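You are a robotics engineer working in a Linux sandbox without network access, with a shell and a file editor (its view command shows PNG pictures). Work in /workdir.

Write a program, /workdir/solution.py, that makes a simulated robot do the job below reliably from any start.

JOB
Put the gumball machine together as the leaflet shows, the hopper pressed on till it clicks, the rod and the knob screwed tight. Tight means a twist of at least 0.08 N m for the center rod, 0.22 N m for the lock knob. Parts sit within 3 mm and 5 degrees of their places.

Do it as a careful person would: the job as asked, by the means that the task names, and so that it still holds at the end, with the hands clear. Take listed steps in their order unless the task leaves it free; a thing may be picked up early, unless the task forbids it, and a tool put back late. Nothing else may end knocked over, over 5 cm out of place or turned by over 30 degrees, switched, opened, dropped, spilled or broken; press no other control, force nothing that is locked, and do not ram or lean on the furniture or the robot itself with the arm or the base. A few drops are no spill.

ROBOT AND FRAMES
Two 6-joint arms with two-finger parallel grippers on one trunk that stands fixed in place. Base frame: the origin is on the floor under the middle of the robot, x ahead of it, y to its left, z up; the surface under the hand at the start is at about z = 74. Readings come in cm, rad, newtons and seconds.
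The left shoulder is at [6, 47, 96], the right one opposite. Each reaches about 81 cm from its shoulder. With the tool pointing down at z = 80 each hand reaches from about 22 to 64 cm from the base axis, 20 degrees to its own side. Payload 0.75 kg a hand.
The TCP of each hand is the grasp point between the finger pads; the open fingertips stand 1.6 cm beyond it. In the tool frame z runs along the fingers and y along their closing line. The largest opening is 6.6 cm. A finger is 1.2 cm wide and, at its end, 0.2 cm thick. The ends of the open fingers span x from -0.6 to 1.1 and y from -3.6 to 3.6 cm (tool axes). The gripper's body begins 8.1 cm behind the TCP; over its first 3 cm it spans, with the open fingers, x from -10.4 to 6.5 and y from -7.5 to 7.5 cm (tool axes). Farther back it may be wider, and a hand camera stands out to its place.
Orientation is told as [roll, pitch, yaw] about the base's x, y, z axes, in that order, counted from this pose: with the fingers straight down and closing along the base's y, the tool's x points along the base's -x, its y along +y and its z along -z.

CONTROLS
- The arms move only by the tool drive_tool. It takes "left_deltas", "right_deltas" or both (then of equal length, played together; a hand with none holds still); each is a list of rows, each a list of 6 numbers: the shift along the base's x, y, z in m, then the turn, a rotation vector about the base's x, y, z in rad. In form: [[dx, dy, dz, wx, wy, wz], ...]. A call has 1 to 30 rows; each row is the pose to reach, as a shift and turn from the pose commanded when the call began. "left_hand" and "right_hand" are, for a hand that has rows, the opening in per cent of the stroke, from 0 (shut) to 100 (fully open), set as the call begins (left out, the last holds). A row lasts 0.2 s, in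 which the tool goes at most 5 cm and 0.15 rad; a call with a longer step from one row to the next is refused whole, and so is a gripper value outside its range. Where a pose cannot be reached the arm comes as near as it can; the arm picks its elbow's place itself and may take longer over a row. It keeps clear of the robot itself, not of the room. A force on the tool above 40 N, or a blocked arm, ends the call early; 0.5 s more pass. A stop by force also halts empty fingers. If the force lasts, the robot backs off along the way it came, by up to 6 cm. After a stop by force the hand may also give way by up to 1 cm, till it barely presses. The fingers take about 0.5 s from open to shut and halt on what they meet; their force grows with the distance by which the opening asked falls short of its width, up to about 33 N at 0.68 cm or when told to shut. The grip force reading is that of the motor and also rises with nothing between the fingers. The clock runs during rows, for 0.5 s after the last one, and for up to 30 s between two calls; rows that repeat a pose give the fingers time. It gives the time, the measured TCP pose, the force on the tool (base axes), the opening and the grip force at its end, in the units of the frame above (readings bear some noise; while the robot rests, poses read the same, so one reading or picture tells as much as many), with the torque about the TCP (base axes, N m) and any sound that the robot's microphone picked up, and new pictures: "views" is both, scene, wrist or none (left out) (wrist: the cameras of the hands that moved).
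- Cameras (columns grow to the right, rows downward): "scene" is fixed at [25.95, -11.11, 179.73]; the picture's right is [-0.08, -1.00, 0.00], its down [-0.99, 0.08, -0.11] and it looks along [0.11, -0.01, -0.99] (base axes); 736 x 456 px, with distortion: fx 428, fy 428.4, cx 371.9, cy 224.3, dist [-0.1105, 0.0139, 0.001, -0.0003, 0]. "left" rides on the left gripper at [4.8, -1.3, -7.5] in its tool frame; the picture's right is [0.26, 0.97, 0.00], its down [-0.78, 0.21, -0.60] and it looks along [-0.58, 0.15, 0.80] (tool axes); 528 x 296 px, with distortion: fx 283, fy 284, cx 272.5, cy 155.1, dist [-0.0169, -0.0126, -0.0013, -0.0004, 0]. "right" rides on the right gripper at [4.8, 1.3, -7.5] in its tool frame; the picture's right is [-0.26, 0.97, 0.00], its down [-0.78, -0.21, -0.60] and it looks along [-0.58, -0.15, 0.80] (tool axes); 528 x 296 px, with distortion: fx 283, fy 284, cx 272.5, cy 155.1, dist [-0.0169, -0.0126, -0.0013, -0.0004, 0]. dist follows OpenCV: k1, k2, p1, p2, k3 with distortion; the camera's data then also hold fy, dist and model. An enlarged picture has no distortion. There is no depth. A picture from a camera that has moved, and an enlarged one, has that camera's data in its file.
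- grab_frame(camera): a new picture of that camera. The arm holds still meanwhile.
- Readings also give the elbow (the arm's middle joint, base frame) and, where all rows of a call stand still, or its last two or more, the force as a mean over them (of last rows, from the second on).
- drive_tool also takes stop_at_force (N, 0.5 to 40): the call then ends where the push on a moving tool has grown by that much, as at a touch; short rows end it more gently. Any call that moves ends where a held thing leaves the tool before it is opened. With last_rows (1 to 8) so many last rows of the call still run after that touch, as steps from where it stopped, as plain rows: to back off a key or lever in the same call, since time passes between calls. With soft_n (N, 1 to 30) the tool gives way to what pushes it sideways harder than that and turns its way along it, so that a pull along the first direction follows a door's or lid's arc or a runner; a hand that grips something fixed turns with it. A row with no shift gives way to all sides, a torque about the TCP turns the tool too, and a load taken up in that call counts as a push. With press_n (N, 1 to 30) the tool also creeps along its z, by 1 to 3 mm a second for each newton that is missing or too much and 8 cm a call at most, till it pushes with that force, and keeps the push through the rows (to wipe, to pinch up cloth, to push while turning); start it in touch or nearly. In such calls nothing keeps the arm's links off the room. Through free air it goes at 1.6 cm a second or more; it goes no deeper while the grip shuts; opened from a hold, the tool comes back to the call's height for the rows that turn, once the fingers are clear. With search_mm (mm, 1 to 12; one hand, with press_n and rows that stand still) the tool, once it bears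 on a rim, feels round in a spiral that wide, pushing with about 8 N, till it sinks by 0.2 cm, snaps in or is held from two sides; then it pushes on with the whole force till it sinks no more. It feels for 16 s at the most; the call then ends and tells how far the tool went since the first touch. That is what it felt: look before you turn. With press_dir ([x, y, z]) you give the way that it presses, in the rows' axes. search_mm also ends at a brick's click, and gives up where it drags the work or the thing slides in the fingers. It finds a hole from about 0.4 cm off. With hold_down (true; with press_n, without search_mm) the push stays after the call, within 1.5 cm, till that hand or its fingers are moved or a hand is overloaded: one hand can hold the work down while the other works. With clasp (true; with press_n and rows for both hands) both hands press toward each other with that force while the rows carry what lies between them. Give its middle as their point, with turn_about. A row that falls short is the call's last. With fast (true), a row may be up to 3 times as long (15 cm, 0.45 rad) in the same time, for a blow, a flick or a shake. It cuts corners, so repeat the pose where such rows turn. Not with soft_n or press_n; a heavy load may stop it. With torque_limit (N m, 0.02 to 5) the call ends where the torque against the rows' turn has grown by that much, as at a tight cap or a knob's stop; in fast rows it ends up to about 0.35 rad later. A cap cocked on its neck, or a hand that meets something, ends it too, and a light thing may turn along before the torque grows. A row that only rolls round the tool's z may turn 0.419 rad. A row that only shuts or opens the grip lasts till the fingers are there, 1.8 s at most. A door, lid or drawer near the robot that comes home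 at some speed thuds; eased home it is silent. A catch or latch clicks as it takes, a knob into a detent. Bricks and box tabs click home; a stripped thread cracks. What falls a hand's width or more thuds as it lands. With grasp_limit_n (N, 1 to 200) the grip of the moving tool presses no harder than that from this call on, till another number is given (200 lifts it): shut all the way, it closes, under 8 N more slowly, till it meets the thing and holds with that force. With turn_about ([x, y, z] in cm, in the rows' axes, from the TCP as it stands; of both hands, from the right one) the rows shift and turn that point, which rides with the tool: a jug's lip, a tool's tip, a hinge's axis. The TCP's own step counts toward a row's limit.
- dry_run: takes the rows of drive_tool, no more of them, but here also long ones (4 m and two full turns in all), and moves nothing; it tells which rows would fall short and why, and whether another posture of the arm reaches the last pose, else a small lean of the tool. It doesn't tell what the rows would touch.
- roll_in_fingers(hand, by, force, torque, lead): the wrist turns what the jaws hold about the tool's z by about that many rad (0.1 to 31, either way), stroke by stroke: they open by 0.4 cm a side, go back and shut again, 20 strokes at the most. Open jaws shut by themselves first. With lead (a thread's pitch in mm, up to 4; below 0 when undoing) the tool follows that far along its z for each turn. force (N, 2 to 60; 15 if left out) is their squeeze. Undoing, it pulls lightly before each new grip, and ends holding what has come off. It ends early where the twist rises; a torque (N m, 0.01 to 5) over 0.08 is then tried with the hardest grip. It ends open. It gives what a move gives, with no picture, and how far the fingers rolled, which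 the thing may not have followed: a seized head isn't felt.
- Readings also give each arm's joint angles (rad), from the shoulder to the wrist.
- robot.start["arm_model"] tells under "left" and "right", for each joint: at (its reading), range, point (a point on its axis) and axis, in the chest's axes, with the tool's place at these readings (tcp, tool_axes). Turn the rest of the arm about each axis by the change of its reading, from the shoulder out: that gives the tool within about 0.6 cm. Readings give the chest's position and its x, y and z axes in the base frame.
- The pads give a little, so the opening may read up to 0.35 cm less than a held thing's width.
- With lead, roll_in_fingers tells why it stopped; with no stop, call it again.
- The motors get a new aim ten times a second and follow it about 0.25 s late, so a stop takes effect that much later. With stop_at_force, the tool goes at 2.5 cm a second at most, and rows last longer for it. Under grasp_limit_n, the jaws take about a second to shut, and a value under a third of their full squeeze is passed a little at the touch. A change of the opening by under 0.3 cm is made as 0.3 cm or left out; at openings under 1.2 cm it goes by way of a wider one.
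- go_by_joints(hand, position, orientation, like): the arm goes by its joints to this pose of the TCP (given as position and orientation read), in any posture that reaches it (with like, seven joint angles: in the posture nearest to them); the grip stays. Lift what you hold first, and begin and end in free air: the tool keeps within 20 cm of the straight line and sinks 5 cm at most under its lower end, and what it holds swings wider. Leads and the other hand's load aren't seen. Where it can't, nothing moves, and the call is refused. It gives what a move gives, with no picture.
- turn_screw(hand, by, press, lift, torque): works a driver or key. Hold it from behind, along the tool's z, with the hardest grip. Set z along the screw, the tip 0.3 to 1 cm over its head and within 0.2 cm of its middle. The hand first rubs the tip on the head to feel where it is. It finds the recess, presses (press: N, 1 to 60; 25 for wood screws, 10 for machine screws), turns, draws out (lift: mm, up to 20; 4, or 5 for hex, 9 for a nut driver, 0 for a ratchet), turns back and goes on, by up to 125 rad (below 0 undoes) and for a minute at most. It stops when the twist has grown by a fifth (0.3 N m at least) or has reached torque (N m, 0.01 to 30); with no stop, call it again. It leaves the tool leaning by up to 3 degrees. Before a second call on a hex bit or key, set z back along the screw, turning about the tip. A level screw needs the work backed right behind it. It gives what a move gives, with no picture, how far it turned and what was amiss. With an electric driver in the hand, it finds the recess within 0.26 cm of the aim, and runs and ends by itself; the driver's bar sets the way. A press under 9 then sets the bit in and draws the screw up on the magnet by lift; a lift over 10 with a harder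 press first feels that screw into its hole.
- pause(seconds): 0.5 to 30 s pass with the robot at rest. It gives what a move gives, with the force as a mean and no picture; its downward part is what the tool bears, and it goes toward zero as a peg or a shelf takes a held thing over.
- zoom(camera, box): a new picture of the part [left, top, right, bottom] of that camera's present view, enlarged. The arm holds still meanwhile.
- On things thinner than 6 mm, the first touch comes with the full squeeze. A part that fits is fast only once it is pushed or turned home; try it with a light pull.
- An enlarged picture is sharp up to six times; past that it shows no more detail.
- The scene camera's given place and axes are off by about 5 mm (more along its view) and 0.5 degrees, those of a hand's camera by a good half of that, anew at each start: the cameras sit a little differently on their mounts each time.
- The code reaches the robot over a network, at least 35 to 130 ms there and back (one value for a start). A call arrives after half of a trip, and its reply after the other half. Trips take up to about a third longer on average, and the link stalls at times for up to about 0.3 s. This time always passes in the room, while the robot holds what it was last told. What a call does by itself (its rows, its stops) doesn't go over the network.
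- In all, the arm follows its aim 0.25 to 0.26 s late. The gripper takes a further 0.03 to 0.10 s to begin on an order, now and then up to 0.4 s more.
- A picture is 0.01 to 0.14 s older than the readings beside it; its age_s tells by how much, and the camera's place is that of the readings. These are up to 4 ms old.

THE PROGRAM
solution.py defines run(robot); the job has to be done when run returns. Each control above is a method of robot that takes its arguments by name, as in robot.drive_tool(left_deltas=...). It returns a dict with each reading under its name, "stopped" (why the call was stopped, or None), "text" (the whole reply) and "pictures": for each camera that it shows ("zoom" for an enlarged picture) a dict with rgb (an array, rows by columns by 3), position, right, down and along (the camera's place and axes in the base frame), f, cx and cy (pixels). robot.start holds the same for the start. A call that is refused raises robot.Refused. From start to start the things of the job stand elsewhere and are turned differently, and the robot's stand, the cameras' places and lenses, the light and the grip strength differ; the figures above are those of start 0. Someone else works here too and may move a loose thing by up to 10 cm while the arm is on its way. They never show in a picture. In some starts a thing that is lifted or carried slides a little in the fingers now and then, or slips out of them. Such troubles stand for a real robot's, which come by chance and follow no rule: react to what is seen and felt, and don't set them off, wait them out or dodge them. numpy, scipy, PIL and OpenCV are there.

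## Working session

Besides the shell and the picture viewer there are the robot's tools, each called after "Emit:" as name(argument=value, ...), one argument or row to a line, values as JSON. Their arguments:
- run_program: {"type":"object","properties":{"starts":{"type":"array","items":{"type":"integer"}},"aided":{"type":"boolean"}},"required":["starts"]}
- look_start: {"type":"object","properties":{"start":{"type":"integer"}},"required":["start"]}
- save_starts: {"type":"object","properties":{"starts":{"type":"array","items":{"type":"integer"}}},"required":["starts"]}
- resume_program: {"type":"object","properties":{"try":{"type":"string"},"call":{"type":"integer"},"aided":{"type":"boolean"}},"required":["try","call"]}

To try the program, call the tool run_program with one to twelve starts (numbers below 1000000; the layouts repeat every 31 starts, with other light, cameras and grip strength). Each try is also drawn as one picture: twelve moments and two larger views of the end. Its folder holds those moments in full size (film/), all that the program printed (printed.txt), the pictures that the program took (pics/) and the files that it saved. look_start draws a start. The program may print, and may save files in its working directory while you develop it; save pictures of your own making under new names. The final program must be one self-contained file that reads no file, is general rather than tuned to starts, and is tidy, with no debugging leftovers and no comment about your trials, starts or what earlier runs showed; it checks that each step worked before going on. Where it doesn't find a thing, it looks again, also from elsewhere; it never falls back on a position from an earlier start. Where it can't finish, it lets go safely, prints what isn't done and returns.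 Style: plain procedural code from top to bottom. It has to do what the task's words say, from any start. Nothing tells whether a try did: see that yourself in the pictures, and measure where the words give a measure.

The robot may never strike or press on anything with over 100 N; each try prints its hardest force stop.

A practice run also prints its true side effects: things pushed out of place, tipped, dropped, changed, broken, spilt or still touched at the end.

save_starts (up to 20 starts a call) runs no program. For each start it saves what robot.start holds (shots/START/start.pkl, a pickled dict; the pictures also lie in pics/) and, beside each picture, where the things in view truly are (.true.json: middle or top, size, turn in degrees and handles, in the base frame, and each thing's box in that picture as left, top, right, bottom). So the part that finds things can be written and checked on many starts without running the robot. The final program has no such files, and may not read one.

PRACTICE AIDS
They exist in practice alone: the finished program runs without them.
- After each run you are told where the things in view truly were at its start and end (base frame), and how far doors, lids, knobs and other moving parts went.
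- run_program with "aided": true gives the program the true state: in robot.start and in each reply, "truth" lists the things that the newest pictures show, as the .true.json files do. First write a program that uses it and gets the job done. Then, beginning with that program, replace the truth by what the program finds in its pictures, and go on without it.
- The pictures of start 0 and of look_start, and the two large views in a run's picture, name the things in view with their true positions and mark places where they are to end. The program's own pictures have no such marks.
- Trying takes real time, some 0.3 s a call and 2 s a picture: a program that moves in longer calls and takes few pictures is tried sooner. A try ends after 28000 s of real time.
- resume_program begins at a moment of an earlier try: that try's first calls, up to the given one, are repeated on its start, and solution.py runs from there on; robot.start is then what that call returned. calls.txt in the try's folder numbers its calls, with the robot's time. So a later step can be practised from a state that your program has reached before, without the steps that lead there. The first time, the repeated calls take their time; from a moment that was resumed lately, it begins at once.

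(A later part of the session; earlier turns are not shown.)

View /tmp/a.png

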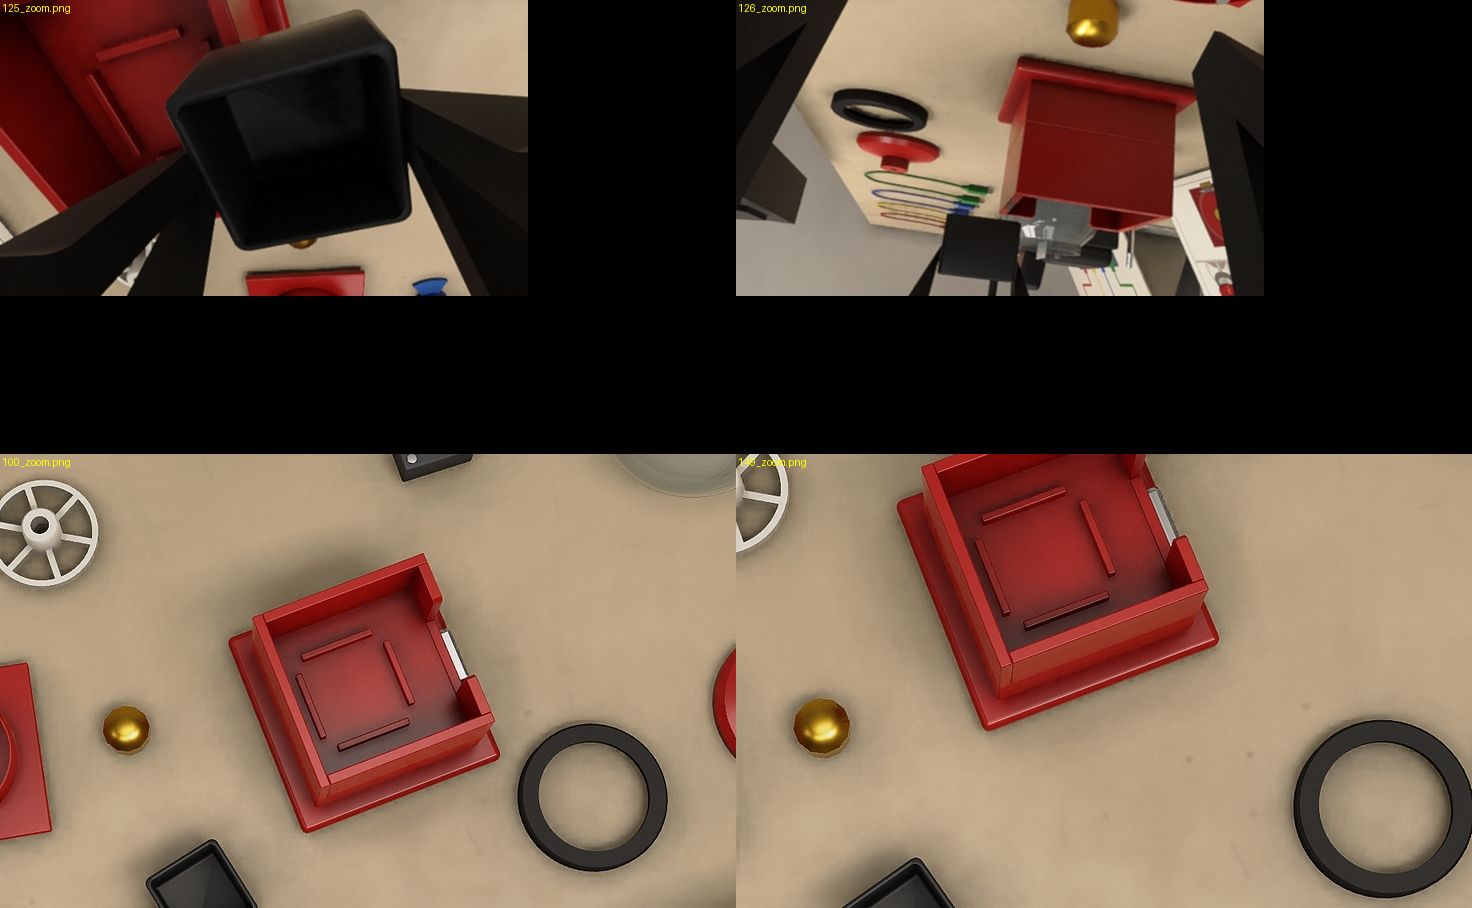

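```bash
cd /workdir; ls src dev | head -80; wc -l src/*.py; grep -n "def watch_machine" -A45 src/*.py
```

```text
dev:
P.json
an3.py
an3b.py
an3c.py
an4.py
an4b.py
an5.py
cal.py
cams.py
cl.py
colstat.py
cp_a.pkl
cp_c.pkl
cp_e.pkl
cp_f.pkl
cp_g.pkl
cp_jlid.pkl
cp_jring.pkl
devrun.py
ds.py
e1.py
e2.py
e3.py
e4.py
e5.py
e6.py
endcheck.py
fd.py
final.sh
final_v1.py
fingfit.py
fingfit2.py
fingfit3.py
gr1.py
kin.py
lg.sh
lib0.py
load.py
look1.py
look2.py
mk.sh
mont.py
ms.py
park2.py
park3.py
park_eval.py
pics.py
plansim.py
planview.py
plot.py
ps.sh
py
q1.py
q2.py
q3.py
q4.py
refit.py
refit2.py
sh.py
shapefit.py
shapes.py
spots2.py
spots_eval.py
st1.py
stiff.py
sub.py
t1.py
t2.py
t3.py
tipsim.py
truth.py
vis.py
x1.py
x10.py
x11.py
x12.py
x13.py
x14.py
x15.py
   190 src/a_geometry.py
    92 src/b_parts.py
   221 src/c_pictures.py
   226 src/d_filter.py
   248 src/d_finding.py
   309 src/e_moving.py
   206 src/f_handling.py
   272 src/f_planning.py
   277 src/g_fitting.py
   130 src/h_screwing.py
    67 src/i_main.py
  2238 total
src/g_fitting.py:85:def watch_machine(world, name):
src/g_fitting.py-86-    """Has the hands' cameras, which have just come to the machine, measure all of it and this part."""
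src/g_fitting.py-87-    loosen(world, "base", [0.2, 0.2, 0, 0, 0, 0.02])
src/g_fitting.py-88-    points = np.vstack([outline(world, other, 0.7) for other in machine(world) + [name]])
src/g_fitting.py-89-    watch(world, "right", name, points, SURE_MERIT)
src/g_fitting.py-90-    expect_machine(world, watch(world, "left", name, points, SURE_MERIT))
src/g_fitting.py-91-
src/g_fitting.py-92-
src/g_fitting.py-93-def square_up_hopper(world):
src/g_fitting.py-94-    """The plug under the hopper is oblong. Holds the hopper up for the left hand to see which way that lies."""
src/g_fitting.py-95-    grip = inverse(world["local"]["hopper"])
src/g_fitting.py-96-    place = pose([30, -10, 111], yaw=1.0 - hand_yaw(grip))
src/g_fitting.py-97-    travel(world, "right", place @ grip)
src/g_fitting.py-98-    travel(world, "left", watch_pose(world, place[:3, 3], FROM_SIDE, 0.95, (-0.83, 0.1, 0.55)), width=FULL_OPENING)
src/g_fitting.py-99-    loosen_grip(world, "right", 0.5)
src/g_fitting.py-100-    observe_held(world, "right", snap(world, "right", outline(world, "hopper", 1.5)))
src/g_fitting.py-101-    view = snap(world, "left", outline(world, "hopper", 2.0))
src/g_fitting.py-102-    observe(world, view, "hopper")
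src/g_fitting.py-103-    view["pose"], place = placed(world, "left eye"), placed(world, "hopper")
src/g_fitting.py-104-    doubt = np.diag([3e-3] * 3 + [1e-5] * 3)
src/g_fitting.py-105-    fits = [fit_pose(view, HOPPER_PLUG, place @ pose(yaw=yaw), doubt, [(MESHES["hopper"], place)])
src/g_fitting.py-106-            for yaw in (0, np.pi / 2)]
src/g_fitting.py-107-    print("   plug", [fit and round(fit["merit"], 2) for fit in fits], tr("hopper"), round(np.degrees(yaw_of(place))))  # DBG
src/g_fitting.py-108-    if not all(fits):
src/g_fitting.py-109-        raise Trouble("the hopper's plug doesn't show")
src/g_fitting.py-110-    if fits[1]["merit"] > fits[0]["merit"]:
src/g_fitting.py-111-        set_frame(world, "hopper", "right", world["local"]["hopper"] @ pose(yaw=np.pi / 2), np.zeros(6))
src/g_fitting.py-112-        loosen_grip(world, "right", 1.0)
src/g_fitting.py-113-    park(world, "left")
src/g_fitting.py-114-    world["seats"]["hopper"] = plan_fitting(world, "hopper", [(0, "right", inverse(world["local"]["hopper"]))])[2]
src/g_fitting.py-115-    if world["seats"]["hopper"] is None:
src/g_fitting.py-116-        raise Trouble("the hopper can't be turned to fit")
src/g_fitting.py-117-
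src/g_fitting.py-118-
src/g_fitting.py-119-def nudge(world, shift, angle=0.0, wait=0, **options):
src/g_fitting.py-120-    """Shifts the right hand's aim and turns it about its own axis, leaving the lead on each joint as it is."""
src/g_fitting.py-121-    first = world["aim"]["right"]
src/g_fitting.py-122-    last = joints_for("right", pose(shift) @ forward("right", first)[0]) + [0, 0, 0, 0, 0, angle]
src/g_fitting.py-123-    return drive(world, "right", [first] * wait + [last] * 3, **options)
src/g_fitting.py-124-
src/g_fitting.py-125-
src/g_fitting.py-126-def bring_over(world, name):
src/g_fitting.py-127-    """Carries the held part over the machine and has both hands' cameras measure it there."""
src/g_fitting.py-128-    entry, seat, top = SEATS[name][3], seat_pose(world, name), machine_top(world)
src/g_fitting.py-129-    travel(world, "right", tool_for(world, "right", raised(seat, max(entry + 2, top + 1.2 - seat[2, 3]))))
src/g_fitting.py-130-    take_post(world, seat[:3, 3] + UP * entry)
```

```bash
cd /workdir; cat src/a_geometry.py src/b_parts.py
```

```text
"""Puts the gumball machine together.

Every part has a small 3-D model. The edges of these models are matched in the pictures, and one Kalman filter
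keeps the places of the parts, the hands and the cameras. Lengths are in cm, angles in rad.
"""
import re
from contextlib import suppress

import cv2
import numpy as np
from scipy.spatial import ConvexHull
from scipy.spatial.transform import Rotation

HANDS = ("left", "right")
TABLE_Z = 74.0
UP = np.array([0.0, 0.0, 1.0])
PLAIN, RED, BLACK, STEEL, GOLD, WHITE, BLUE, GLASS, FINGER = range(9)


# ---------------------------------------------------------------- poses (4 x 4 matrices)

def turn(vector):
    return cv2.Rodrigues(np.array(vector, float))[0]


def turn_vector(rot):
    return Rotation.from_matrix(rot).as_rotvec()


def pose(place=(0, 0, 0), rot=None, yaw=0.0):
    out = np.eye(4)
    out[:3, :3] = turn([0, 0, yaw]) if rot is None else rot
    out[:3, 3] = place
    return out


def inverse(t):
    return pose(-t[:3, :3].T @ t[:3, 3], t[:3, :3].T)


def apply(t, points):
    return np.asarray(points, float) @ t[:3, :3].T + t[:3, 3]


def twist(step, pivot=np.zeros(3)):
    """The motion that turns by step[3:] about the pivot and then shifts by step[:3]."""
    rot = turn(step[3:])
    return pose(pivot - rot @ pivot + step[:3], rot)


def difference(a, b):
    """The shift and the turn that lead from pose b to pose a."""
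    return np.r_[a[:3, 3] - b[:3, 3], turn_vector(a[:3, :3] @ b[:3, :3].T)]


def yaw_of(t):
    return float(np.arctan2(t[1, 0] - t[0, 1], t[0, 0] + t[1, 1]))


def tilt_of(t):
    return float(np.arccos(np.clip(t[2, 2], -1, 1)))


def wrap(angle, period=2 * np.pi):
    return (angle + period / 2) % period - period / 2


def length(vector):
    return float(np.linalg.norm(vector))


def corners(half, low, high):
    return np.mgrid[-half:half:2j, -half:half:2j, low:high:2j].reshape(3, -1).T


def ramp(value, zero, one):
    return np.clip((value - zero) / (one - zero), 0, 1)


# ---------------------------------------------------------------- the arms

SHOULDER = {"left": np.array([6.0, 47.0, 96.0]), "right": np.array([6.0, -47.0, 96.0])}
OUTWARD = {"left": 1, "right": -1}
LINKS = np.array([[0, 0, 0], [6, 0, 30], [0, 0, 30], [0, 0, 0], [0, 0, 0], [0, 0, 20.0]])
AXES = np.array([[0, 0, 1], [0, 1, 0], [0, 1, 0], [0, 0, 1], [0, 1, 0], [0, 0, 1.0]])
DOWN = np.diag([-1.0, 1, -1])


def forward(hand, joints):
    """The tool's pose at these joint angles, and how it shifts and turns with each of them."""
    rot, place, axes, places = np.eye(3), SHOULDER[hand], [], []
    for angle, axis, link in zip(joints, AXES, LINKS):
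        axes.append(rot @ axis)
        places.append(place)
        rot = rot @ turn(axis * angle)
        place = place + rot @ link
    return pose(place, rot), np.vstack([np.cross(axes, place - np.array(places)).T, np.array(axes).T])


def wrist_of(hand, tool):
    return tool[:3, 3] - LINKS[5, 2] * tool[:3, 2] - SHOULDER[hand]


def joints_for(hand, tool):
    wrist = wrist_of(hand, tool)
    upper, fore, span = length(LINKS[1]), length(LINKS[2]), length(wrist)
    crook = np.arctan2(LINKS[1, 0], LINKS[1, 2])
    bend = np.arccos(np.clip((span ** 2 - upper ** 2 - fore ** 2) / (2 * upper * fore), -1, 1))
    heading = np.arctan2(wrist[1], wrist[0])
    pitch = np.arctan2(length(wrist[:2]), wrist[2]) - np.arctan2(fore * np.sin(bend), upper + fore * np.cos(bend))
    m = (turn([0, 0, heading]) @ turn([0, pitch + bend, 0])).T @ tool[:3, :3]
    return np.array([heading, pitch - crook, bend + crook, np.arctan2(m[1, 2], m[0, 2]),
                     np.arccos(np.clip(m[2, 2], -1, 1)), np.arctan2(m[2, 1], -m[2, 0])])


def leaning(yaw, lean):
    """The axes of a tool whose fingers point down, but for a lean towards this yaw."""
    return turn([0, 0, yaw]) @ turn([0, -lean, 0]) @ DOWN


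def hand_yaw(tool):
    return yaw_of(tool @ pose(rot=DOWN))


def lean_of(tool):
    return tilt_of(tool @ pose(rot=DOWN))


def read_pose(reply, hand):
    return pose(reply[hand + "_position"], Rotation.from_euler("xyz", reply[hand + "_orientation"]).as_matrix() @ DOWN)


# ---------------------------------------------------------------- meshes

def loft(loops, colour, closed=False):
    """A solid through counter-clockwise loops of equal length, listed bottom, outside, top."""
    loops = np.array(loops, float)
    count, n = loops.shape[:2]
    faces = [[k * n + i, k * n + (i + 1) % n, (k + 1) % count * n + (i + 1) % n, (k + 1) % count * n + i]
             for k in range(count - (not closed)) for i in range(n)]
    if not closed:
        faces += [list(range(n - 1, -1, -1)), list(range((count - 1) * n, count * n))]
    return {"points": loops.reshape(-1, 3), "faces": faces, "colours": [colour] * len(faces)}


def lathe(profile, colour, closed=False, sides=40):
    angles = np.arange(sides) * 2 * np.pi / sides
    return loft([[(r * np.cos(a), r * np.sin(a), z) for a in angles] for r, z in profile], colour, closed)


def prism(outline, low, high, colour):
    return loft([[(x, y, z) for x, y in outline] for z in (low, high)], colour)


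def rectangle(x0, x1, y0, y1, z):
    return [(x0, y0, z), (x1, y0, z), (x1, y1, z), (x0, y1, z)]


def block(x0, x1, y0, y1, low, high, colour):
    return loft([rectangle(x0, x1, y0, y1, z) for z in (low, high)], colour)


def oblong(x, y, z, cut):
    """A level rectangle of these half sizes with its corners cut."""
    return [(a, b, z) for a, b in [(x, cut - y), (x, y - cut), (x - cut, y), (cut - x, y),
                                   (-x, y - cut), (-x, cut - y), (cut - x, -y), (x - cut, -y)]]


def moved(piece, t):
    return dict(piece, points=apply(t, piece["points"]))


def mesh(*pieces):
    """Joins pieces and lists their face normals and their edges with the two faces at each."""
    points, faces, colours = np.zeros((0, 3)), [], []
    for piece in pieces:
        faces += [np.array(face) + len(points) for face in piece["faces"]]
        points = np.vstack([points, piece["points"]])
        colours += piece["colours"]
    normals = np.array([np.cross(points[f], points[np.roll(f, -1)]).sum(0) for f in faces])
    normals /= np.linalg.norm(normals, axis=1, keepdims=True) + 1e-12
    owner = {(a, b): k for k, f in enumerate(faces) for a, b in zip(f, np.roll(f, -1))}
    edges = np.array([(a, b, k, owner[b, a]) for (a, b), k in owner.items() if a < b])
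    middle = (points.min(0) + points.max(0)) / 2
    return {"points": points, "faces": faces, "normals": normals, "edges": edges, "colours": np.array(colours),
            "first": np.array([f[0] for f in faces]), "middle": middle,
            "radius": np.linalg.norm(points - middle, axis=1).max(),
            "sharp": (normals[edges[:, 2]] * normals[edges[:, 3]]).sum(1) < 0.8}


# ---------------------------------------------------------------- the parts (origin in the middle of the foot)

def base_mesh():
    out, inner, slot, floor, rail = 5.2, 4.62, 2.29, 4.19, 4.73
    walls = [(slot, -out), (out, -out), (out, out), (-out, out), (-out, -out), (-slot, -out), (-slot, -inner),
             (-inner, -inner), (-inner, inner), (inner, inner), (inner, -inner), (slot, -inner)]
    return mesh(loft([oblong(6.4, 6.4, 0.05, 0.15), oblong(6.4, 6.4, 0.92, 0.15), oblong(6.21, 6.21, 1.11, 0.1)], RED),
                block(-out, out, -out, out, 1.11, floor, RED), prism(walls, floor, 9.0, RED),
                block(-slot, slot, -out, -inner, floor, 4.48, RED),
                block(2.75, 2.98, -1.41, 3.0, floor, rail, RED), block(-2.98, -2.75, -1.41, 3.0, floor, rail, RED),
                block(-2.05, 2.05, -2.05, -1.82, floor, rail, RED), block(-2.05, 2.05, 3.29, 3.51, floor, rail, RED),
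                block(-1.5, 1.5, -5.75, -out, 1.4, 3.85, STEEL))


def cup_mesh():
    return mesh(loft([oblong(2.5, 2.39, 0, 0.18), oblong(2.5, 2.39, 3.76, 0.18), oblong(2.28, 2.17, 3.76, 0.05),
                      oblong(2.28, 2.17, 0.2, 0.05)], BLACK))


def mechanism_mesh():
    half = [(2.8, -0.74), (2.8, -0.39), (2.17, -0.39), (2.17, 0.39), (2.75, 0.39), (2.75, 1.53)]
    return mesh(prism(half + [(-x, y) for x, y in half[::-1]], 0, 4.5, STEEL),
                block(-1.67, 1.67, -2.04, -1.28, 1.47, 2.06, GOLD), block(-1.28, 1.28, -0.7, -0.48, 4.4, 4.51, BLACK))


def hopper_mesh():
    return mesh(block(-5.2, 5.2, -5.2, 5.2, 0.55, 1.08, RED),
                lathe([(3.64, 1.08), (3.9, 1.08), (3.9, 2.68), (3.64, 2.95)], RED, True),
                lathe([(0.48, 1.08), (0.48, 3.35)], RED, sides=16), lathe([(0.3, 3.35), (0.3, 4.9)], STEEL, sides=16))


def wheel_mesh():
    return mesh(lathe([(3.04, 0), (3.4, 0), (3.4, 0.87), (3.04, 0.87)], WHITE, True),
                lathe([(0.55, 0), (1.05, 0), (1.05, 2.48), (0.55, 2.48)], WHITE, True, 24),
                *[moved(block(1.0, 3.06, -0.2, 0.2, 0, 0.87, WHITE), pose(yaw=k * np.pi / 3)) for k in range(6)])


def plate_mesh():
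    angles = np.linspace(0.04, 1.01, 6)
    blade = [(r * np.cos(a), r * np.sin(a)) for r, arc in ((3.4, angles), (1.5, angles[::-1])) for a in arc]
    return mesh(lathe([(1.22, 0), (1.7, 0), (1.7, 1.58), (1.22, 1.58)], BLUE, True, 32),
                *[moved(prism(blade, 0, 0.34, BLUE), pose(yaw=k * 2 * np.pi / 3)) for k in range(3)])


def rod_mesh():
    return mesh(lathe([(0.8, 0), (0.8, 7.0)], STEEL, sides=6), lathe([(0.285, 7.0), (0.285, 11.0)], STEEL, sides=16))


def stand_mesh():
    return mesh(loft([oblong(2.6, 2.6, 0, 0.08), oblong(2.6, 2.6, 2.5, 0.08), oblong(1.04, 1.04, 2.5, 0.01),
                      oblong(1.04, 1.04, 0.4, 0.01)], BLACK))


def globe_mesh():
    ball = [(5.95 * np.cos(a), 4.8 + 5.29 * np.sin(a)) for a in np.linspace(-0.74, 0.83, 12)]
    foot, neck = [(4.03, 1.1), (4.03, 0), (4.33, 0), (4.33, 1.1)], [(3.94, 8.75), (3.94, 9.6), (3.6, 9.6), (3.6, 8.75)]
    return mesh(lathe(foot + ball + neck, GLASS, sides=48))


def ring_mesh():
    return mesh(lathe([(4.0, 0), (4.4, 0), (4.4, 1.2), (3.35, 1.2), (3.35, 0.78), (4.0, 0.78)], BLACK, True, 48))


def lid_mesh():
    return mesh(lathe([(0.4, 0), (4.85, 0), (4.85, 0.64), (4.38, 1.16), (1.6, 1.85), (1.6, 3.1), (0.4, 3.1)],
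                      RED, True, 48))


def knob_mesh():
    return mesh(lathe([(0.4, 0.8), (0.4, 0), (1.38, 0), (1.38, 1.5), (1.19, 1.81), (0.65, 2.1)], GOLD, sides=24))


def finger_mesh(opening, whole):
    """Both fingers in the tool's frame: their wedges alone, or whole."""
    sections = [(-3.3, -2.24, 1.46, 0.5, 2.33), (1.5, -0.5, 0.5, 0.0, 0.16)]
    if whole:
        sections = [(-6.2, -3.3, 2.7, 0.8, 2.9), (-5.2, -3.0, 2.8, 0.7, 2.9), (-4.0, -2.55, 2.2, 0.58, 2.6)] + sections
    spans = lambda side, near, far: sorted((side * (opening / 2 + near), side * (opening / 2 + far)))
    return mesh(*[loft([rectangle(TIP_X + x0, TIP_X + x1, *spans(side, near, far), z)
                        for z, x0, x1, near, far in sections], FINGER) for side in (1, -1)])


TIP_X = 0.35
UPPER_ARM = mesh(block(-3, 9, -3.8, 3.8, -8, 33, FINGER))
FOREARM = mesh(block(-3, 3, -3.8, 3.8, -3, 33, FINGER))
PALM = mesh(block(-10, 7, -7, 7, -23, -7, FINGER))
HOPPER_PLUG = mesh(block(-4.5, 4.5, -2.5, 2.5, 0, 0.55, RED))
MESHES = {"base": base_mesh(), "cup": cup_mesh(), "mechanism": mechanism_mesh(), "hopper": hopper_mesh(),
          "wheel": wheel_mesh(), "plate": plate_mesh(), "rod": rod_mesh(), "globe": globe_mesh(), "ring": ring_mesh(),
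          "lid": lid_mesh(), "knob": knob_mesh(), "stand": stand_mesh()}
```

```bash
cd /workdir; cat src/c_pictures.py src/d_filter.py
```

```text
# ---------------------------------------------------------------- pictures

SHADES = np.array([[170, 170, 170], [130, 25, 30], [35, 35, 35], [170, 170, 170], [170, 130, 40], [170, 170, 170],
                   [35, 70, 130], [170, 170, 170], [25, 25, 25]], np.float32)


def camera_pose(picture):
    u, _, vt = np.linalg.svd(np.array([picture["right"], picture["down"], picture["along"]], float).T)
    return pose(picture["position"], u @ vt)


def make_view(picture, camera):
    """A picture without distortion, with its lens and with how much each pixel looks like each material."""
    rgb, f, cx, cy = picture["rgb"], picture["f"], picture["cx"], picture["cy"]
    if picture.get("dist") is not None:
        lens = np.array([[f, 0, cx], [0, picture.get("fy", f), cy], [0, 0, 1.0]])
        plain = np.array([[f, 0, cx], [0, f, cy], [0, 0, 1.0]])
        bend = np.array(picture["dist"], float)
        maps = cv2.initUndistortRectifyMap(lens, bend, None, plain, rgb.shape[1::-1], cv2.CV_32FC1)
        rgb = cv2.remap(rgb, *maps, cv2.INTER_CUBIC, borderMode=cv2.BORDER_REPLICATE)
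    image = cv2.GaussianBlur(rgb.astype(np.float32), (0, 0), 0.8)
    r, g, b = image.transpose(2, 0, 1)
    yellow, warmth = ramp((g - b) / (g + b + 20), 0.16, 0.3), (r - g) / (r + g + 20)
    red, gold = ramp(warmth, 0.08, 0.22) * (1 - yellow), ramp(warmth, -0.2, -0.08) * yellow
    blue = ramp((b - r) / (b + r + 20), 0.08, 0.25)
    grey, bright = 1 - np.maximum(np.maximum(red, yellow), blue), image.max(2)
    black, anything = grey * ramp(bright, 135, 85), np.ones_like(r)
    looks = np.array([anything, red, black, anything, gold, grey * ramp(bright, 35, 70), blue, anything, black])
    return {"rgb": rgb, "image": image, "looks": looks, "camera": camera, "pose": camera_pose(picture), "f": f,
            "centre": np.array([cx, cy], float), "size": np.array(rgb.shape[1::-1])}


def pixels(view, points):
    local = apply(inverse(view["pose"]), points)
    return local[..., :2] / np.maximum(local[..., 2:], 0.3) * view["f"] + view["centre"]


def render(view, things):
    """Which face shows at each pixel (0: none), and each face's plane, normal, material and thing."""
    width, height = view["size"]
    nearness, index = np.zeros((height, width), np.float32), np.zeros((height, width), np.int32)
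    planes, normals, colours, owners = [np.zeros((1, 3))], [np.zeros((1, 3))], [[PLAIN]], [[-1]]
    count, (cx, cy), f = 1, view["centre"], view["f"]
    xs, ys = np.arange(width, dtype=np.float32), np.arange(height, dtype=np.float32)[:, None]
    to_pixels = np.array([[1 / f, 0, -cx / f], [0, 1 / f, -cy / f], [0, 0, 1]])
    for number, (shape, place) in enumerate(things):
        local = inverse(view["pose"]) @ place
        points, normal = apply(local, shape["points"]), shape["normals"] @ local[:3, :3].T
        offset = (normal * points[shape["first"]]).sum(1)
        plane = normal / np.minimum(offset, -1e-6)[:, None] @ to_pixels
        uv = np.clip(points[:, :2] / np.maximum(points[:, 2:], 0.3) * f + view["centre"], -3e4, 3e4)
        fine = np.round(uv * 16).astype(np.int32)
        for k in np.flatnonzero((offset < -1e-3) & (shape["colours"] != GLASS)):
            face = shape["faces"][k]
            x0, y0, w, h = cv2.boundingRect(fine[face] >> 4)
            x1, y1, x0, y0 = min(x0 + w + 1, width), min(y0 + h + 1, height), max(x0, 0), max(y0, 0)
            if x1 <= x0 or y1 <= y0:
                continue
            mask = np.zeros((y1 - y0, x1 - x0), np.uint8)
            cv2.fillPoly(mask, [fine[face] - np.int32([x0 * 16, y0 * 16])], 1, shift=4)
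            a, b, c = plane[k].tolist()
            near = np.minimum(a * xs[x0:x1] + (b * ys[y0:y1] + c), 1 / max(points[face, 2].min(), 0.3))
            mask = mask.view(bool) & (near > nearness[y0:y1, x0:x1])
            nearness[y0:y1, x0:x1][mask] = near[mask]
            index[y0:y1, x0:x1][mask] = count + k
        count += len(plane)
        planes.append(plane)
        normals.append(normal)
        colours.append(shape["colours"])
        owners.append([number] * len(plane))
    return {"index": index, "nearness": nearness, "planes": np.vstack(planes), "normals": np.vstack(normals),
            "colours": np.concatenate(colours), "owners": np.concatenate(owners)}


def edge_normals(view, points, ways):
    way = pixels(view, points + 0.01 * ways) - pixels(view, points)
    return way[:, ::-1] * [1, -1] / (np.linalg.norm(way, axis=1, keepdims=True) + 1e-9)


def edge_samples(view, shape, place, others, margin=5):
    """Points on those edges of a thing that should show, with their directions and the materials beside them."""
    drawn = render(view, [(shape, place)] + others)
    points = apply(place, shape["points"])
    facing = ((shape["normals"] @ place[:3, :3].T) * (view["pose"][:3, 3] - points[shape["first"]])).sum(1) > 0
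    a, b, f1, f2 = shape["edges"].T
    glass = shape["colours"][0] == GLASS
    edges = np.flatnonzero((facing[f1] != facing[f2]) | (shape["sharp"] & (facing[f1] | glass)))
    uv = pixels(view, points)
    sizes = np.minimum(np.linalg.norm(uv[a[edges]] - uv[b[edges]], axis=1), 2000)
    sizes /= np.clip(sizes.sum() / 500, 2, 5)
    ends = np.cumsum(sizes)
    marks = np.arange(0.5, ends[-1])
    which = np.searchsorted(ends, marks)
    share, edges = 1 - (ends[which] - marks) / sizes[which], edges[which]
    ways = points[b[edges]] - points[a[edges]]
    points = points[a[edges]] + ways * share[:, None]
    ways /= np.linalg.norm(ways, axis=1, keepdims=True)
    uv, depth = pixels(view, points), apply(inverse(view["pose"]), points)[:, 2]
    keep = ((uv > 5) & (uv < view["size"] - 6)).all(1) & (depth > 2)
    uv, normals = np.clip(uv, 5, view["size"] - 6), edge_normals(view, points, ways)
    at = lambda picture, spots: picture[tuple(np.round(spots).astype(int).T[::-1])]
    sides = [at(drawn["index"], uv + side * normals) for side in (-2, 2)]
    gaps = [1 / np.maximum((drawn["planes"][s, :2] * uv).sum(1) + drawn["planes"][s, 2], 1e-4) - depth for s in sides]
    colours = np.column_stack([drawn["colours"][s] for s in sides])
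    cover = np.where(drawn["owners"][drawn["index"]] > 0, drawn["nearness"], 0).astype(np.float32)
    keep &= np.minimum(*gaps) > -0.25
    keep &= at(cv2.erode(drawn["nearness"], np.ones((3, 3), np.uint8)), uv) * (depth - 0.25) < 1
    keep &= at(cv2.dilate(cover, np.ones((2 * margin + 1,) * 2, np.uint8)), uv) * (depth - 0.6) < 1
    crease = (drawn["normals"][sides[0]] * drawn["normals"][sides[1]]).sum(1) < 0.85
    keep &= crease | (np.abs(gaps[0] - gaps[1]) > 0.2) | (colours[:, 0] != colours[:, 1]) | glass
    keep &= ~np.isin(colours, (BLACK, FINGER)).all(1) | (colours == BLACK).all(1)
    return {"points": points[keep], "ways": ways[keep], "colours": colours[keep]}


def edge_merit(view, colours, before, after, step):
    """How well each colour step (0 to 1) suits an edge with these materials at the pixels before and after it."""
    spot = lambda uv: np.clip(uv + 0.5, 0, view["size"] - 1).astype(int).T[::-1]
    (v0, u0), (v1, u1) = spot(before), spot(after)
    looks = view["looks"][colours[:, 0], v0, u0] * view["looks"][colours[:, 1], v1, u1]
    if step is None:
        step = view["image"][v1, u1] - view["image"][v0, u0]
    else:
        step = step.swapaxes(0, 1)
    size = np.sqrt((step * step).sum(-1))
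    wrong = (step * (SHADES[colours[:, 1]] - SHADES[colours[:, 0]])).sum(-1) < 0
    alike = SHADES[colours[:, 0], 1] == SHADES[colours[:, 1], 1]
    half = np.where(colours[:, 0] == colours[:, 1], 10, np.where(alike, 12, 30))
    return (size / (size + half) * (0.1 + 0.9 * looks) * (1 - 0.8 * wrong)).T


def match_edges(view, edges, width):
    """For each edge point: its normal, how far along that the picture's edge lies, and the merit of the match."""
    uv, normals = pixels(view, edges["points"]), edge_normals(view, edges["points"], edges["ways"])
    reach = int(2.5 * width) + 2
    line = uv[:, None] + np.arange(-reach - 1, reach + 2)[None, :, None] * normals[:, None]
    shade = 0
    for side in (-1.5, 0, 1.5):
        spots = (line + side * (normals[:, ::-1] * [1, -1])[:, None]).astype(np.float32)
        shade = shade + cv2.remap(view["image"], spots, None, cv2.INTER_LINEAR, borderMode=cv2.BORDER_REPLICATE) / 3
    step, line = shade[:, 2:] - shade[:, :-2], line[:, 1:-1]
    size, offsets = np.linalg.norm(step, axis=2), np.arange(-reach, reach + 1)
    merit = edge_merit(view, edges["colours"], line - 2.5 * normals[:, None], line + 2.5 * normals[:, None], step * 1.6)
    merit = merit[:, 1:-1] * (size[:, 1:-1] > size[:, :-2]) * (size[:, 1:-1] >= size[:, 2:])
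    merit *= np.exp(-0.5 * (offsets[1:-1] / width) ** 2)
    rows, best = np.arange(len(uv)), merit.argmax(1)
    a, b, c = (size[rows, best + k] for k in range(3))
    return normals, offsets[best + 1] + np.clip((a - c) / (2 * (a - 2 * b + c) - 1e-6), -0.5, 0.5), merit[rows, best]


def pixel_rates(view, points, normals, pivot):
    """How far each point's image moves along its normal for a small shift and turn about the pivot."""
    local = apply(inverse(view["pose"]), points)
    rate = np.column_stack([normals, -(normals * local[:, :2]).sum(1) / local[:, 2]]) * view["f"] / local[:, 2:]
    rate = rate @ view["pose"][:3, :3].T
    return np.hstack([rate, np.cross(points - pivot, rate)])


def shifted(edges, motion):
    return dict(edges, points=apply(motion, edges["points"]), ways=edges["ways"] @ motion[:3, :3].T)


def search_pose(view, edges, pivot, doubt):
    """A few distinct steps, drawn from the doubt about a thing's pose, that bring its edges near the picture's."""
    few = slice(None, None, 1 + len(edges["points"]) // 130)
    points, colours = edges["points"][few], edges["colours"][few]
    uv, normals = pixels(view, points), edge_normals(view, points, edges["ways"][few])
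    root = np.linalg.cholesky(doubt)
    rates = np.stack([pixel_rates(view, points, np.tile(axis, (len(uv), 1)), pivot) for axis in np.eye(2)], 1) @ root
    _, spread, axes = np.linalg.svd(rates.reshape(-1, 6) / np.sqrt(len(uv)), full_matrices=False)
    rates, root = rates @ axes.T, root @ axes.T
    if spread[0] < 1.5:
        return [np.zeros(6)]
    gap = 2.0
    while np.prod(1 + 3 * spread / gap) > 1500:
        gap *= 1.2
    random = np.random.default_rng(0)
    draws = random.normal(size=(int(np.prod(1 + 3 * spread / gap) * 2) + 100, 6)) * 1.3 * np.minimum(spread / gap, 1)
    for narrowing in range(4):
        spots = uv[:, None] + (rates @ draws.T).transpose(0, 2, 1)
        merit = edge_merit(view, colours, spots - gap * normals[:, None], spots + gap * normals[:, None], None)
        order = np.argsort((draws ** 2).sum(1) / 250 - merit.mean(0))[:300]
        best = []
        while len(order) and len(best) < (8, 6, 4, 3)[narrowing]:
            best.append(draws[order[0]])
            order = order[np.linalg.norm((draws[order] - best[-1]) * spread, axis=1) > 1.5 * gap]
        scatter = np.minimum(0.45 * gap / spread, 0.7)
        draws = np.vstack([best] + [draw + random.normal(size=(60, 6)) * scatter for draw in best])
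        gap = max(2.0, 0.6 * gap)
    return [root @ draw for draw in best]


def refine_pose(view, edges, pivot, doubt, step, widths):
    """Fits edge points to the picture. Gives the step, what the picture tells about it, and the merit of the fit."""
    for width in widths:
        now = shifted(edges, twist(step, pivot))
        normals, offsets, merit = match_edges(view, now, width)
        rates = pixel_rates(view, now["points"], normals, pivot + step[:3])
        blur = 0.02 * view["f"] / length(pivot - view["pose"][:3, 3])
        weights = merit / (0.15 * width ** 2 + blur ** 2) * min(0.3, 40 / len(merit))
        told = rates.T @ (rates * weights[:, None])
        pull = rates.T @ (weights * offsets) + told @ step
        step = np.linalg.solve(told + np.linalg.inv(doubt), pull)
    return {"step": step, "told": told, "pull": pull, "merit": merit.mean(), "count": len(merit),
            "surprise": step @ np.linalg.solve(doubt, step)}


def fit_pose(view, shape, place, doubt, others):
    """Where a thing lies in a picture, as a step about its middle from the expected place; None if out of sight."""
    pivot = apply(place, shape["middle"])
    edges = edge_samples(view, shape, place, others)
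    if len(edges["points"]) < 15:
        return None
    fits = [refine_pose(view, edges, pivot, doubt, step, (3, 3, 2, 2, 1.5))
            for step in search_pose(view, edges, pivot, doubt)]
    step = max(fits, key=lambda fit: fit["merit"] - fit["surprise"] / 250)["step"]
    edges = edge_samples(view, shape, twist(step, pivot) @ place, others)
    if len(edges["points"]) < 15:
        return None
    return refine_pose(view, shifted(edges, inverse(twist(step, pivot))), pivot, doubt, step, (2, 2, 1.5, 1.5, 1.5))


# ---------------------------------------------------------------- the filter: frames that hang on one another

FRAMES = ["table", "scene", "left", "right", "left eye", "right eye", "left joints", "right joints"] + list(MESHES)
SLOT = {name: slice(6 * k, 6 * k + 6) for k, name in enumerate(FRAMES)}
SAG = np.array([0.07, 0.07, 0.07, 0.0035, 0.0035, 0.0035])
JOINT_ERRORS = np.array([0.008, 0.012, 0.012, 0.035, 0.035, 0.05])


def new_world(robot):
    start = robot.start
    world = {"robot": robot, "reply": start, "parent": dict.fromkeys(MESHES, "table"), "local": {},
             "doubt": np.eye(6 * len(FRAMES)) * 1e-8, "offsets": {}, "read": {}, "mount": {}, "lens": {},
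             "aim": {}, "bias": {}, "way": {}, "held": {}, "seats": {}, "shift": np.zeros(3), "back": np.inf,
             "stuck": set(), "astray": set(), "bumps": [], "mishaps": 0, "heard": "",
             "idle twists": [], "twists": [0.0] * 3}
    set_frame(world, "table", None, pose([0, 0, TABLE_Z]), [0, 0, 0.15, 0, 0, 0])
    set_frame(world, "scene", None, camera_pose(start["pictures"]["scene"]), [0.5, 0.5, 1.0, 0.009, 0.009, 0.009])
    for hand in HANDS:
        world["read"][hand] = read_pose(start, hand)
        world["aim"][hand] = joints_for(hand, pose(start[hand + "_position"], DOWN))
        world["mount"][hand] = inverse(world["read"][hand]) @ camera_pose(start["pictures"][hand])
        world["offsets"][hand], world["bias"][hand], world["way"][hand] = np.zeros((3, 6))
        loosen(world, hand + " joints", JOINT_ERRORS)
        set_frame(world, hand, None, pose(), SAG)
        set_frame(world, hand + " eye", hand, world["mount"][hand], [0.35, 0.35, 0.35, 0.005, 0.005, 0.005])
    for camera, picture in start["pictures"].items():
        world["lens"][camera] = dict(picture, size=np.array(picture["rgb"].shape[1::-1]))
    return world


def set_frame(world, name, parent, local, spread):
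    world["parent"][name], world["local"][name] = parent, local
    world["doubt"][SLOT[name]] = 0
    world["doubt"][:, SLOT[name]] = 0
    loosen(world, name, spread)


def loosen(world, name, spread):
    """Adds to the doubt about a frame. For a part, the spread is along and about the room's axes."""
    change = np.kron(np.eye(2), placed(world, name)[:3, :3].T if name in MESHES else np.eye(3)) * spread
    world["doubt"][SLOT[name], SLOT[name]] += change @ change.T + 1e-8 * np.eye(6)


def arm_state(world, hand):
    """The tool's pose with the joints' zero errors put right, and how it changes with them."""
    joints = joints_for(hand, world["read"][hand])
    true, rates = forward(hand, joints + world["offsets"][hand])
    return true @ inverse(forward(hand, joints)[0]) @ world["read"][hand], rates


def placed(world, name):
    parent, local = world["parent"][name], world["local"][name]
    if name in HANDS:
        return arm_state(world, name)[0] @ local
    return local if parent is None else placed(world, parent) @ local


def rates_of(world, name, pivot):
    """How a frame shifts at the pivot, and turns, with each number of the filter's state."""
    rates = np.zeros((6, 6 * len(FRAMES)))
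    while name is not None:
        place = placed(world, name)
        carry = np.eye(6)
        carry[:3, 3:] = np.cross(np.eye(3), pivot - place[:3, 3]).T
        rates[:, SLOT[name]] = carry @ np.kron(np.eye(2), place[:3, :3])
        if name in HANDS:
            rates[:, SLOT[name + " joints"]] = carry @ arm_state(world, name)[1]
        name = world["parent"][name]
    return rates


def learn(world, rates, told, pull):
    """Takes in a measurement of rates @ state, given by its information matrix and vector."""
    gain = world["doubt"] @ rates.T @ np.linalg.inv(np.eye(len(told)) + told @ rates @ world["doubt"] @ rates.T)
    step = gain @ pull
    doubt = world["doubt"] - gain @ told @ rates @ world["doubt"]
    world["doubt"] = (doubt + doubt.T) / 2
    for name in world["local"]:
        world["local"][name] = world["local"][name] @ twist(step[SLOT[name]])
    for hand in HANDS:
        world["offsets"][hand] = world["offsets"][hand] + step[SLOT[hand + " joints"]]


def hang(world, name, parent):
    """Hangs a frame on another one, leaving its place and what is known about that as they are."""
    place = placed(world, name)
    change = np.eye(6 * len(FRAMES))
    change[SLOT[name]] = np.kron(np.eye(2), place[:3, :3].T) @ (rates_of(world, name, place[:3, 3])
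                                                               - rates_of(world, parent, place[:3, 3]))
    world["doubt"] = change @ world["doubt"] @ change.T
    world["parent"][name], world["local"][name] = parent, inverse(placed(world, parent)) @ place


def note_reading(world, hand, reading):
    """Takes in a new reading of a hand's pose; the farther it has moved, the less is known of its sag."""
    step = difference(reading, world["read"][hand])
    world["read"][hand] = reading
    kept = np.exp(-(length(step[:3]) + 20 * length(step[3:])) / 25)
    world["local"][hand] = twist(kept * difference(world["local"][hand], pose()))
    world["doubt"][SLOT[hand]] *= kept
    world["doubt"][:, SLOT[hand]] *= kept
    loosen(world, hand, SAG * np.sqrt(1 - kept ** 2))


def call(world, control, **arguments):
    reply = getattr(world["robot"], control)(**arguments)
    world["heard"] += str(reply.get("heard") or "")
    if "right_position" in reply:
        world["reply"] = reply
        for hand in HANDS:
            note_reading(world, hand, read_pose(reply, hand))
    return reply


# ---------------------------------------------------------------- looking

# The merit from which on a fit is used, and that from which on it shows beyond doubt that a part lies just so.
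LEAST_MERIT = dict.fromkeys(FRAMES, 0.24) | {"globe": 0.2, "rod": 0.3, "cup": 0.2, "knob": 0.17}
SURE_MERIT = dict.fromkeys(FRAMES, 0.36) | {"globe": 0.38, "knob": 0.32, "stand": 0.45, "rod": 0.45, "mechanism": 0.43}
SIZE_ERROR = 0.05


def eye_of(camera):
    return camera if camera == "scene" else camera + " eye"


def opening(world, hand):
    return world["reply"][hand + "_gripper_width"]


def snap(world, camera, points=None):
    """A new picture, enlarged on these points if any are given."""
    if points is None:
        view = make_view(call(world, "grab_frame", camera=camera)["pictures"][camera], camera)
    else:
        reply = call(world, "zoom", camera=camera, box=box_round(world, camera, points))
        view = make_view(reply["pictures"]["zoom"], camera)
    if camera in HANDS:
        note_reading(world, camera, view["pose"] @ inverse(world["mount"][camera]))
    view["pose"] = placed(world, eye_of(camera))
    return view


def box_round(world, camera, points):
    lens = world["lens"][camera]
    local = apply(inverse(placed(world, eye_of(camera))), points)
    flat = local[:, :2] / np.maximum(local[:, 2:], 1)
    uv = np.clip(flat * (1 + lens["dist"][0] * np.minimum((flat ** 2).sum(1, keepdims=True), 1)) * lens["f"]
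                 + [lens["cx"], lens["cy"]], 0, lens["size"])
    size = np.maximum(uv.max(0) - uv.min(0) + 16, 5.5 * lens["f"] / max(local[:, 2].mean(), 1))
    half = lens["size"] / 2 * np.clip((size / lens["size"]).max(), 1 / 6, 0.98)
    middle = np.clip((uv.min(0) + uv.max(0)) / 2, half, lens["size"] - half)
    return [int(value) for value in np.r_[middle - half, middle + half]]


def outline(world, name, extra=0.0):
    """Points all round a part, pushed outward by the extra distance."""
    shape = MESHES[name]
    spokes = shape["points"][::1 + len(shape["points"]) // 100] - shape["middle"]
    spokes = spokes * (1 + extra / np.linalg.norm(spokes, axis=1, keepdims=True))
    return apply(placed(world, name), shape["middle"] + spokes)


def parts(world, without):
    return [(MESHES[name], placed(world, name)) for name in MESHES if name not in without and name in world["local"]]


def arm_shapes(hand, tool):
    """Rough boxes round the links of an arm whose tool has this pose."""
    joints = joints_for(hand, tool)
    upper = pose(SHOULDER[hand], turn([0, 0, joints[0]]) @ turn([0, joints[1], 0]))
    return [(UPPER_ARM, upper), (FOREARM, upper @ pose(LINKS[1], turn([0, joints[2], 0]))), (PALM, tool)]


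def robot_shapes(world, view):
    """What a picture can show of the robot."""
    shapes = [(finger_mesh(opening(world, hand), True), placed(world, hand)) for hand in HANDS]
    if view["camera"] == "scene":
        shapes += [shape for hand in HANDS for shape in arm_shapes(hand, placed(world, hand))]
    return shapes


def in_the_way(world, view, without, shape, place):
    """The other things that show near a thing in a picture."""
    eye = view["pose"][:3, 3]

    def cone(thing):
        way = apply(thing[1], thing[0]["middle"]) - eye
        return way / length(way), np.arcsin(min(thing[0]["radius"] / length(way), 1))

    way, width = cone((shape, place))
    return [thing for thing in parts(world, without)
            if np.arccos(np.clip(cone(thing)[0] @ way, -1, 1)) < cone(thing)[1] + width] + robot_shapes(world, view)


def measure(world, view, name):
    """Fits a part, or a hand's fingers, to a picture, without changing what is known.

    The models' sizes are a little off, so how large a part looks says only so much about its distance.
    """
    view["pose"], place = placed(world, eye_of(view["camera"])), placed(world, name)
    shape = finger_mesh(opening(world, name), False) if name in HANDS else MESHES[name]
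    pivot = apply(place, shape["middle"])
    rates = rates_of(world, name, pivot) - rates_of(world, eye_of(view["camera"]), pivot)
    depth = np.r_[pivot - view["pose"][:3, 3], 0, 0, 0] * SIZE_ERROR / shape["radius"] * (name not in HANDS)
    doubt = rates @ world["doubt"] @ rates.T + np.outer(depth, depth) + 1e-8 * np.eye(6)
    fit = fit_pose(view, shape, place, doubt, [] if name in HANDS else in_the_way(world, view, [name], shape, place))
    if fit:
        kept = np.eye(6) - np.outer(fit["told"] @ depth, depth) / (1 + depth @ fit["told"] @ depth)
        fit.update(rates=rates, told=kept @ fit["told"], pull=kept @ fit["pull"])
    return fit


def convincing(fit, least):
    return bool(fit and fit["merit"] > least and fit["surprise"] < 40)


def observe(world, view, name, least=None):
    """Learns from a picture where a thing is. Tells whether it was seen."""
    fit = measure(world, view, name)
    seen = convincing(fit, least or LEAST_MERIT[name])
    if seen:
        learn(world, fit["rates"], fit["told"], fit["pull"])
    return seen
```

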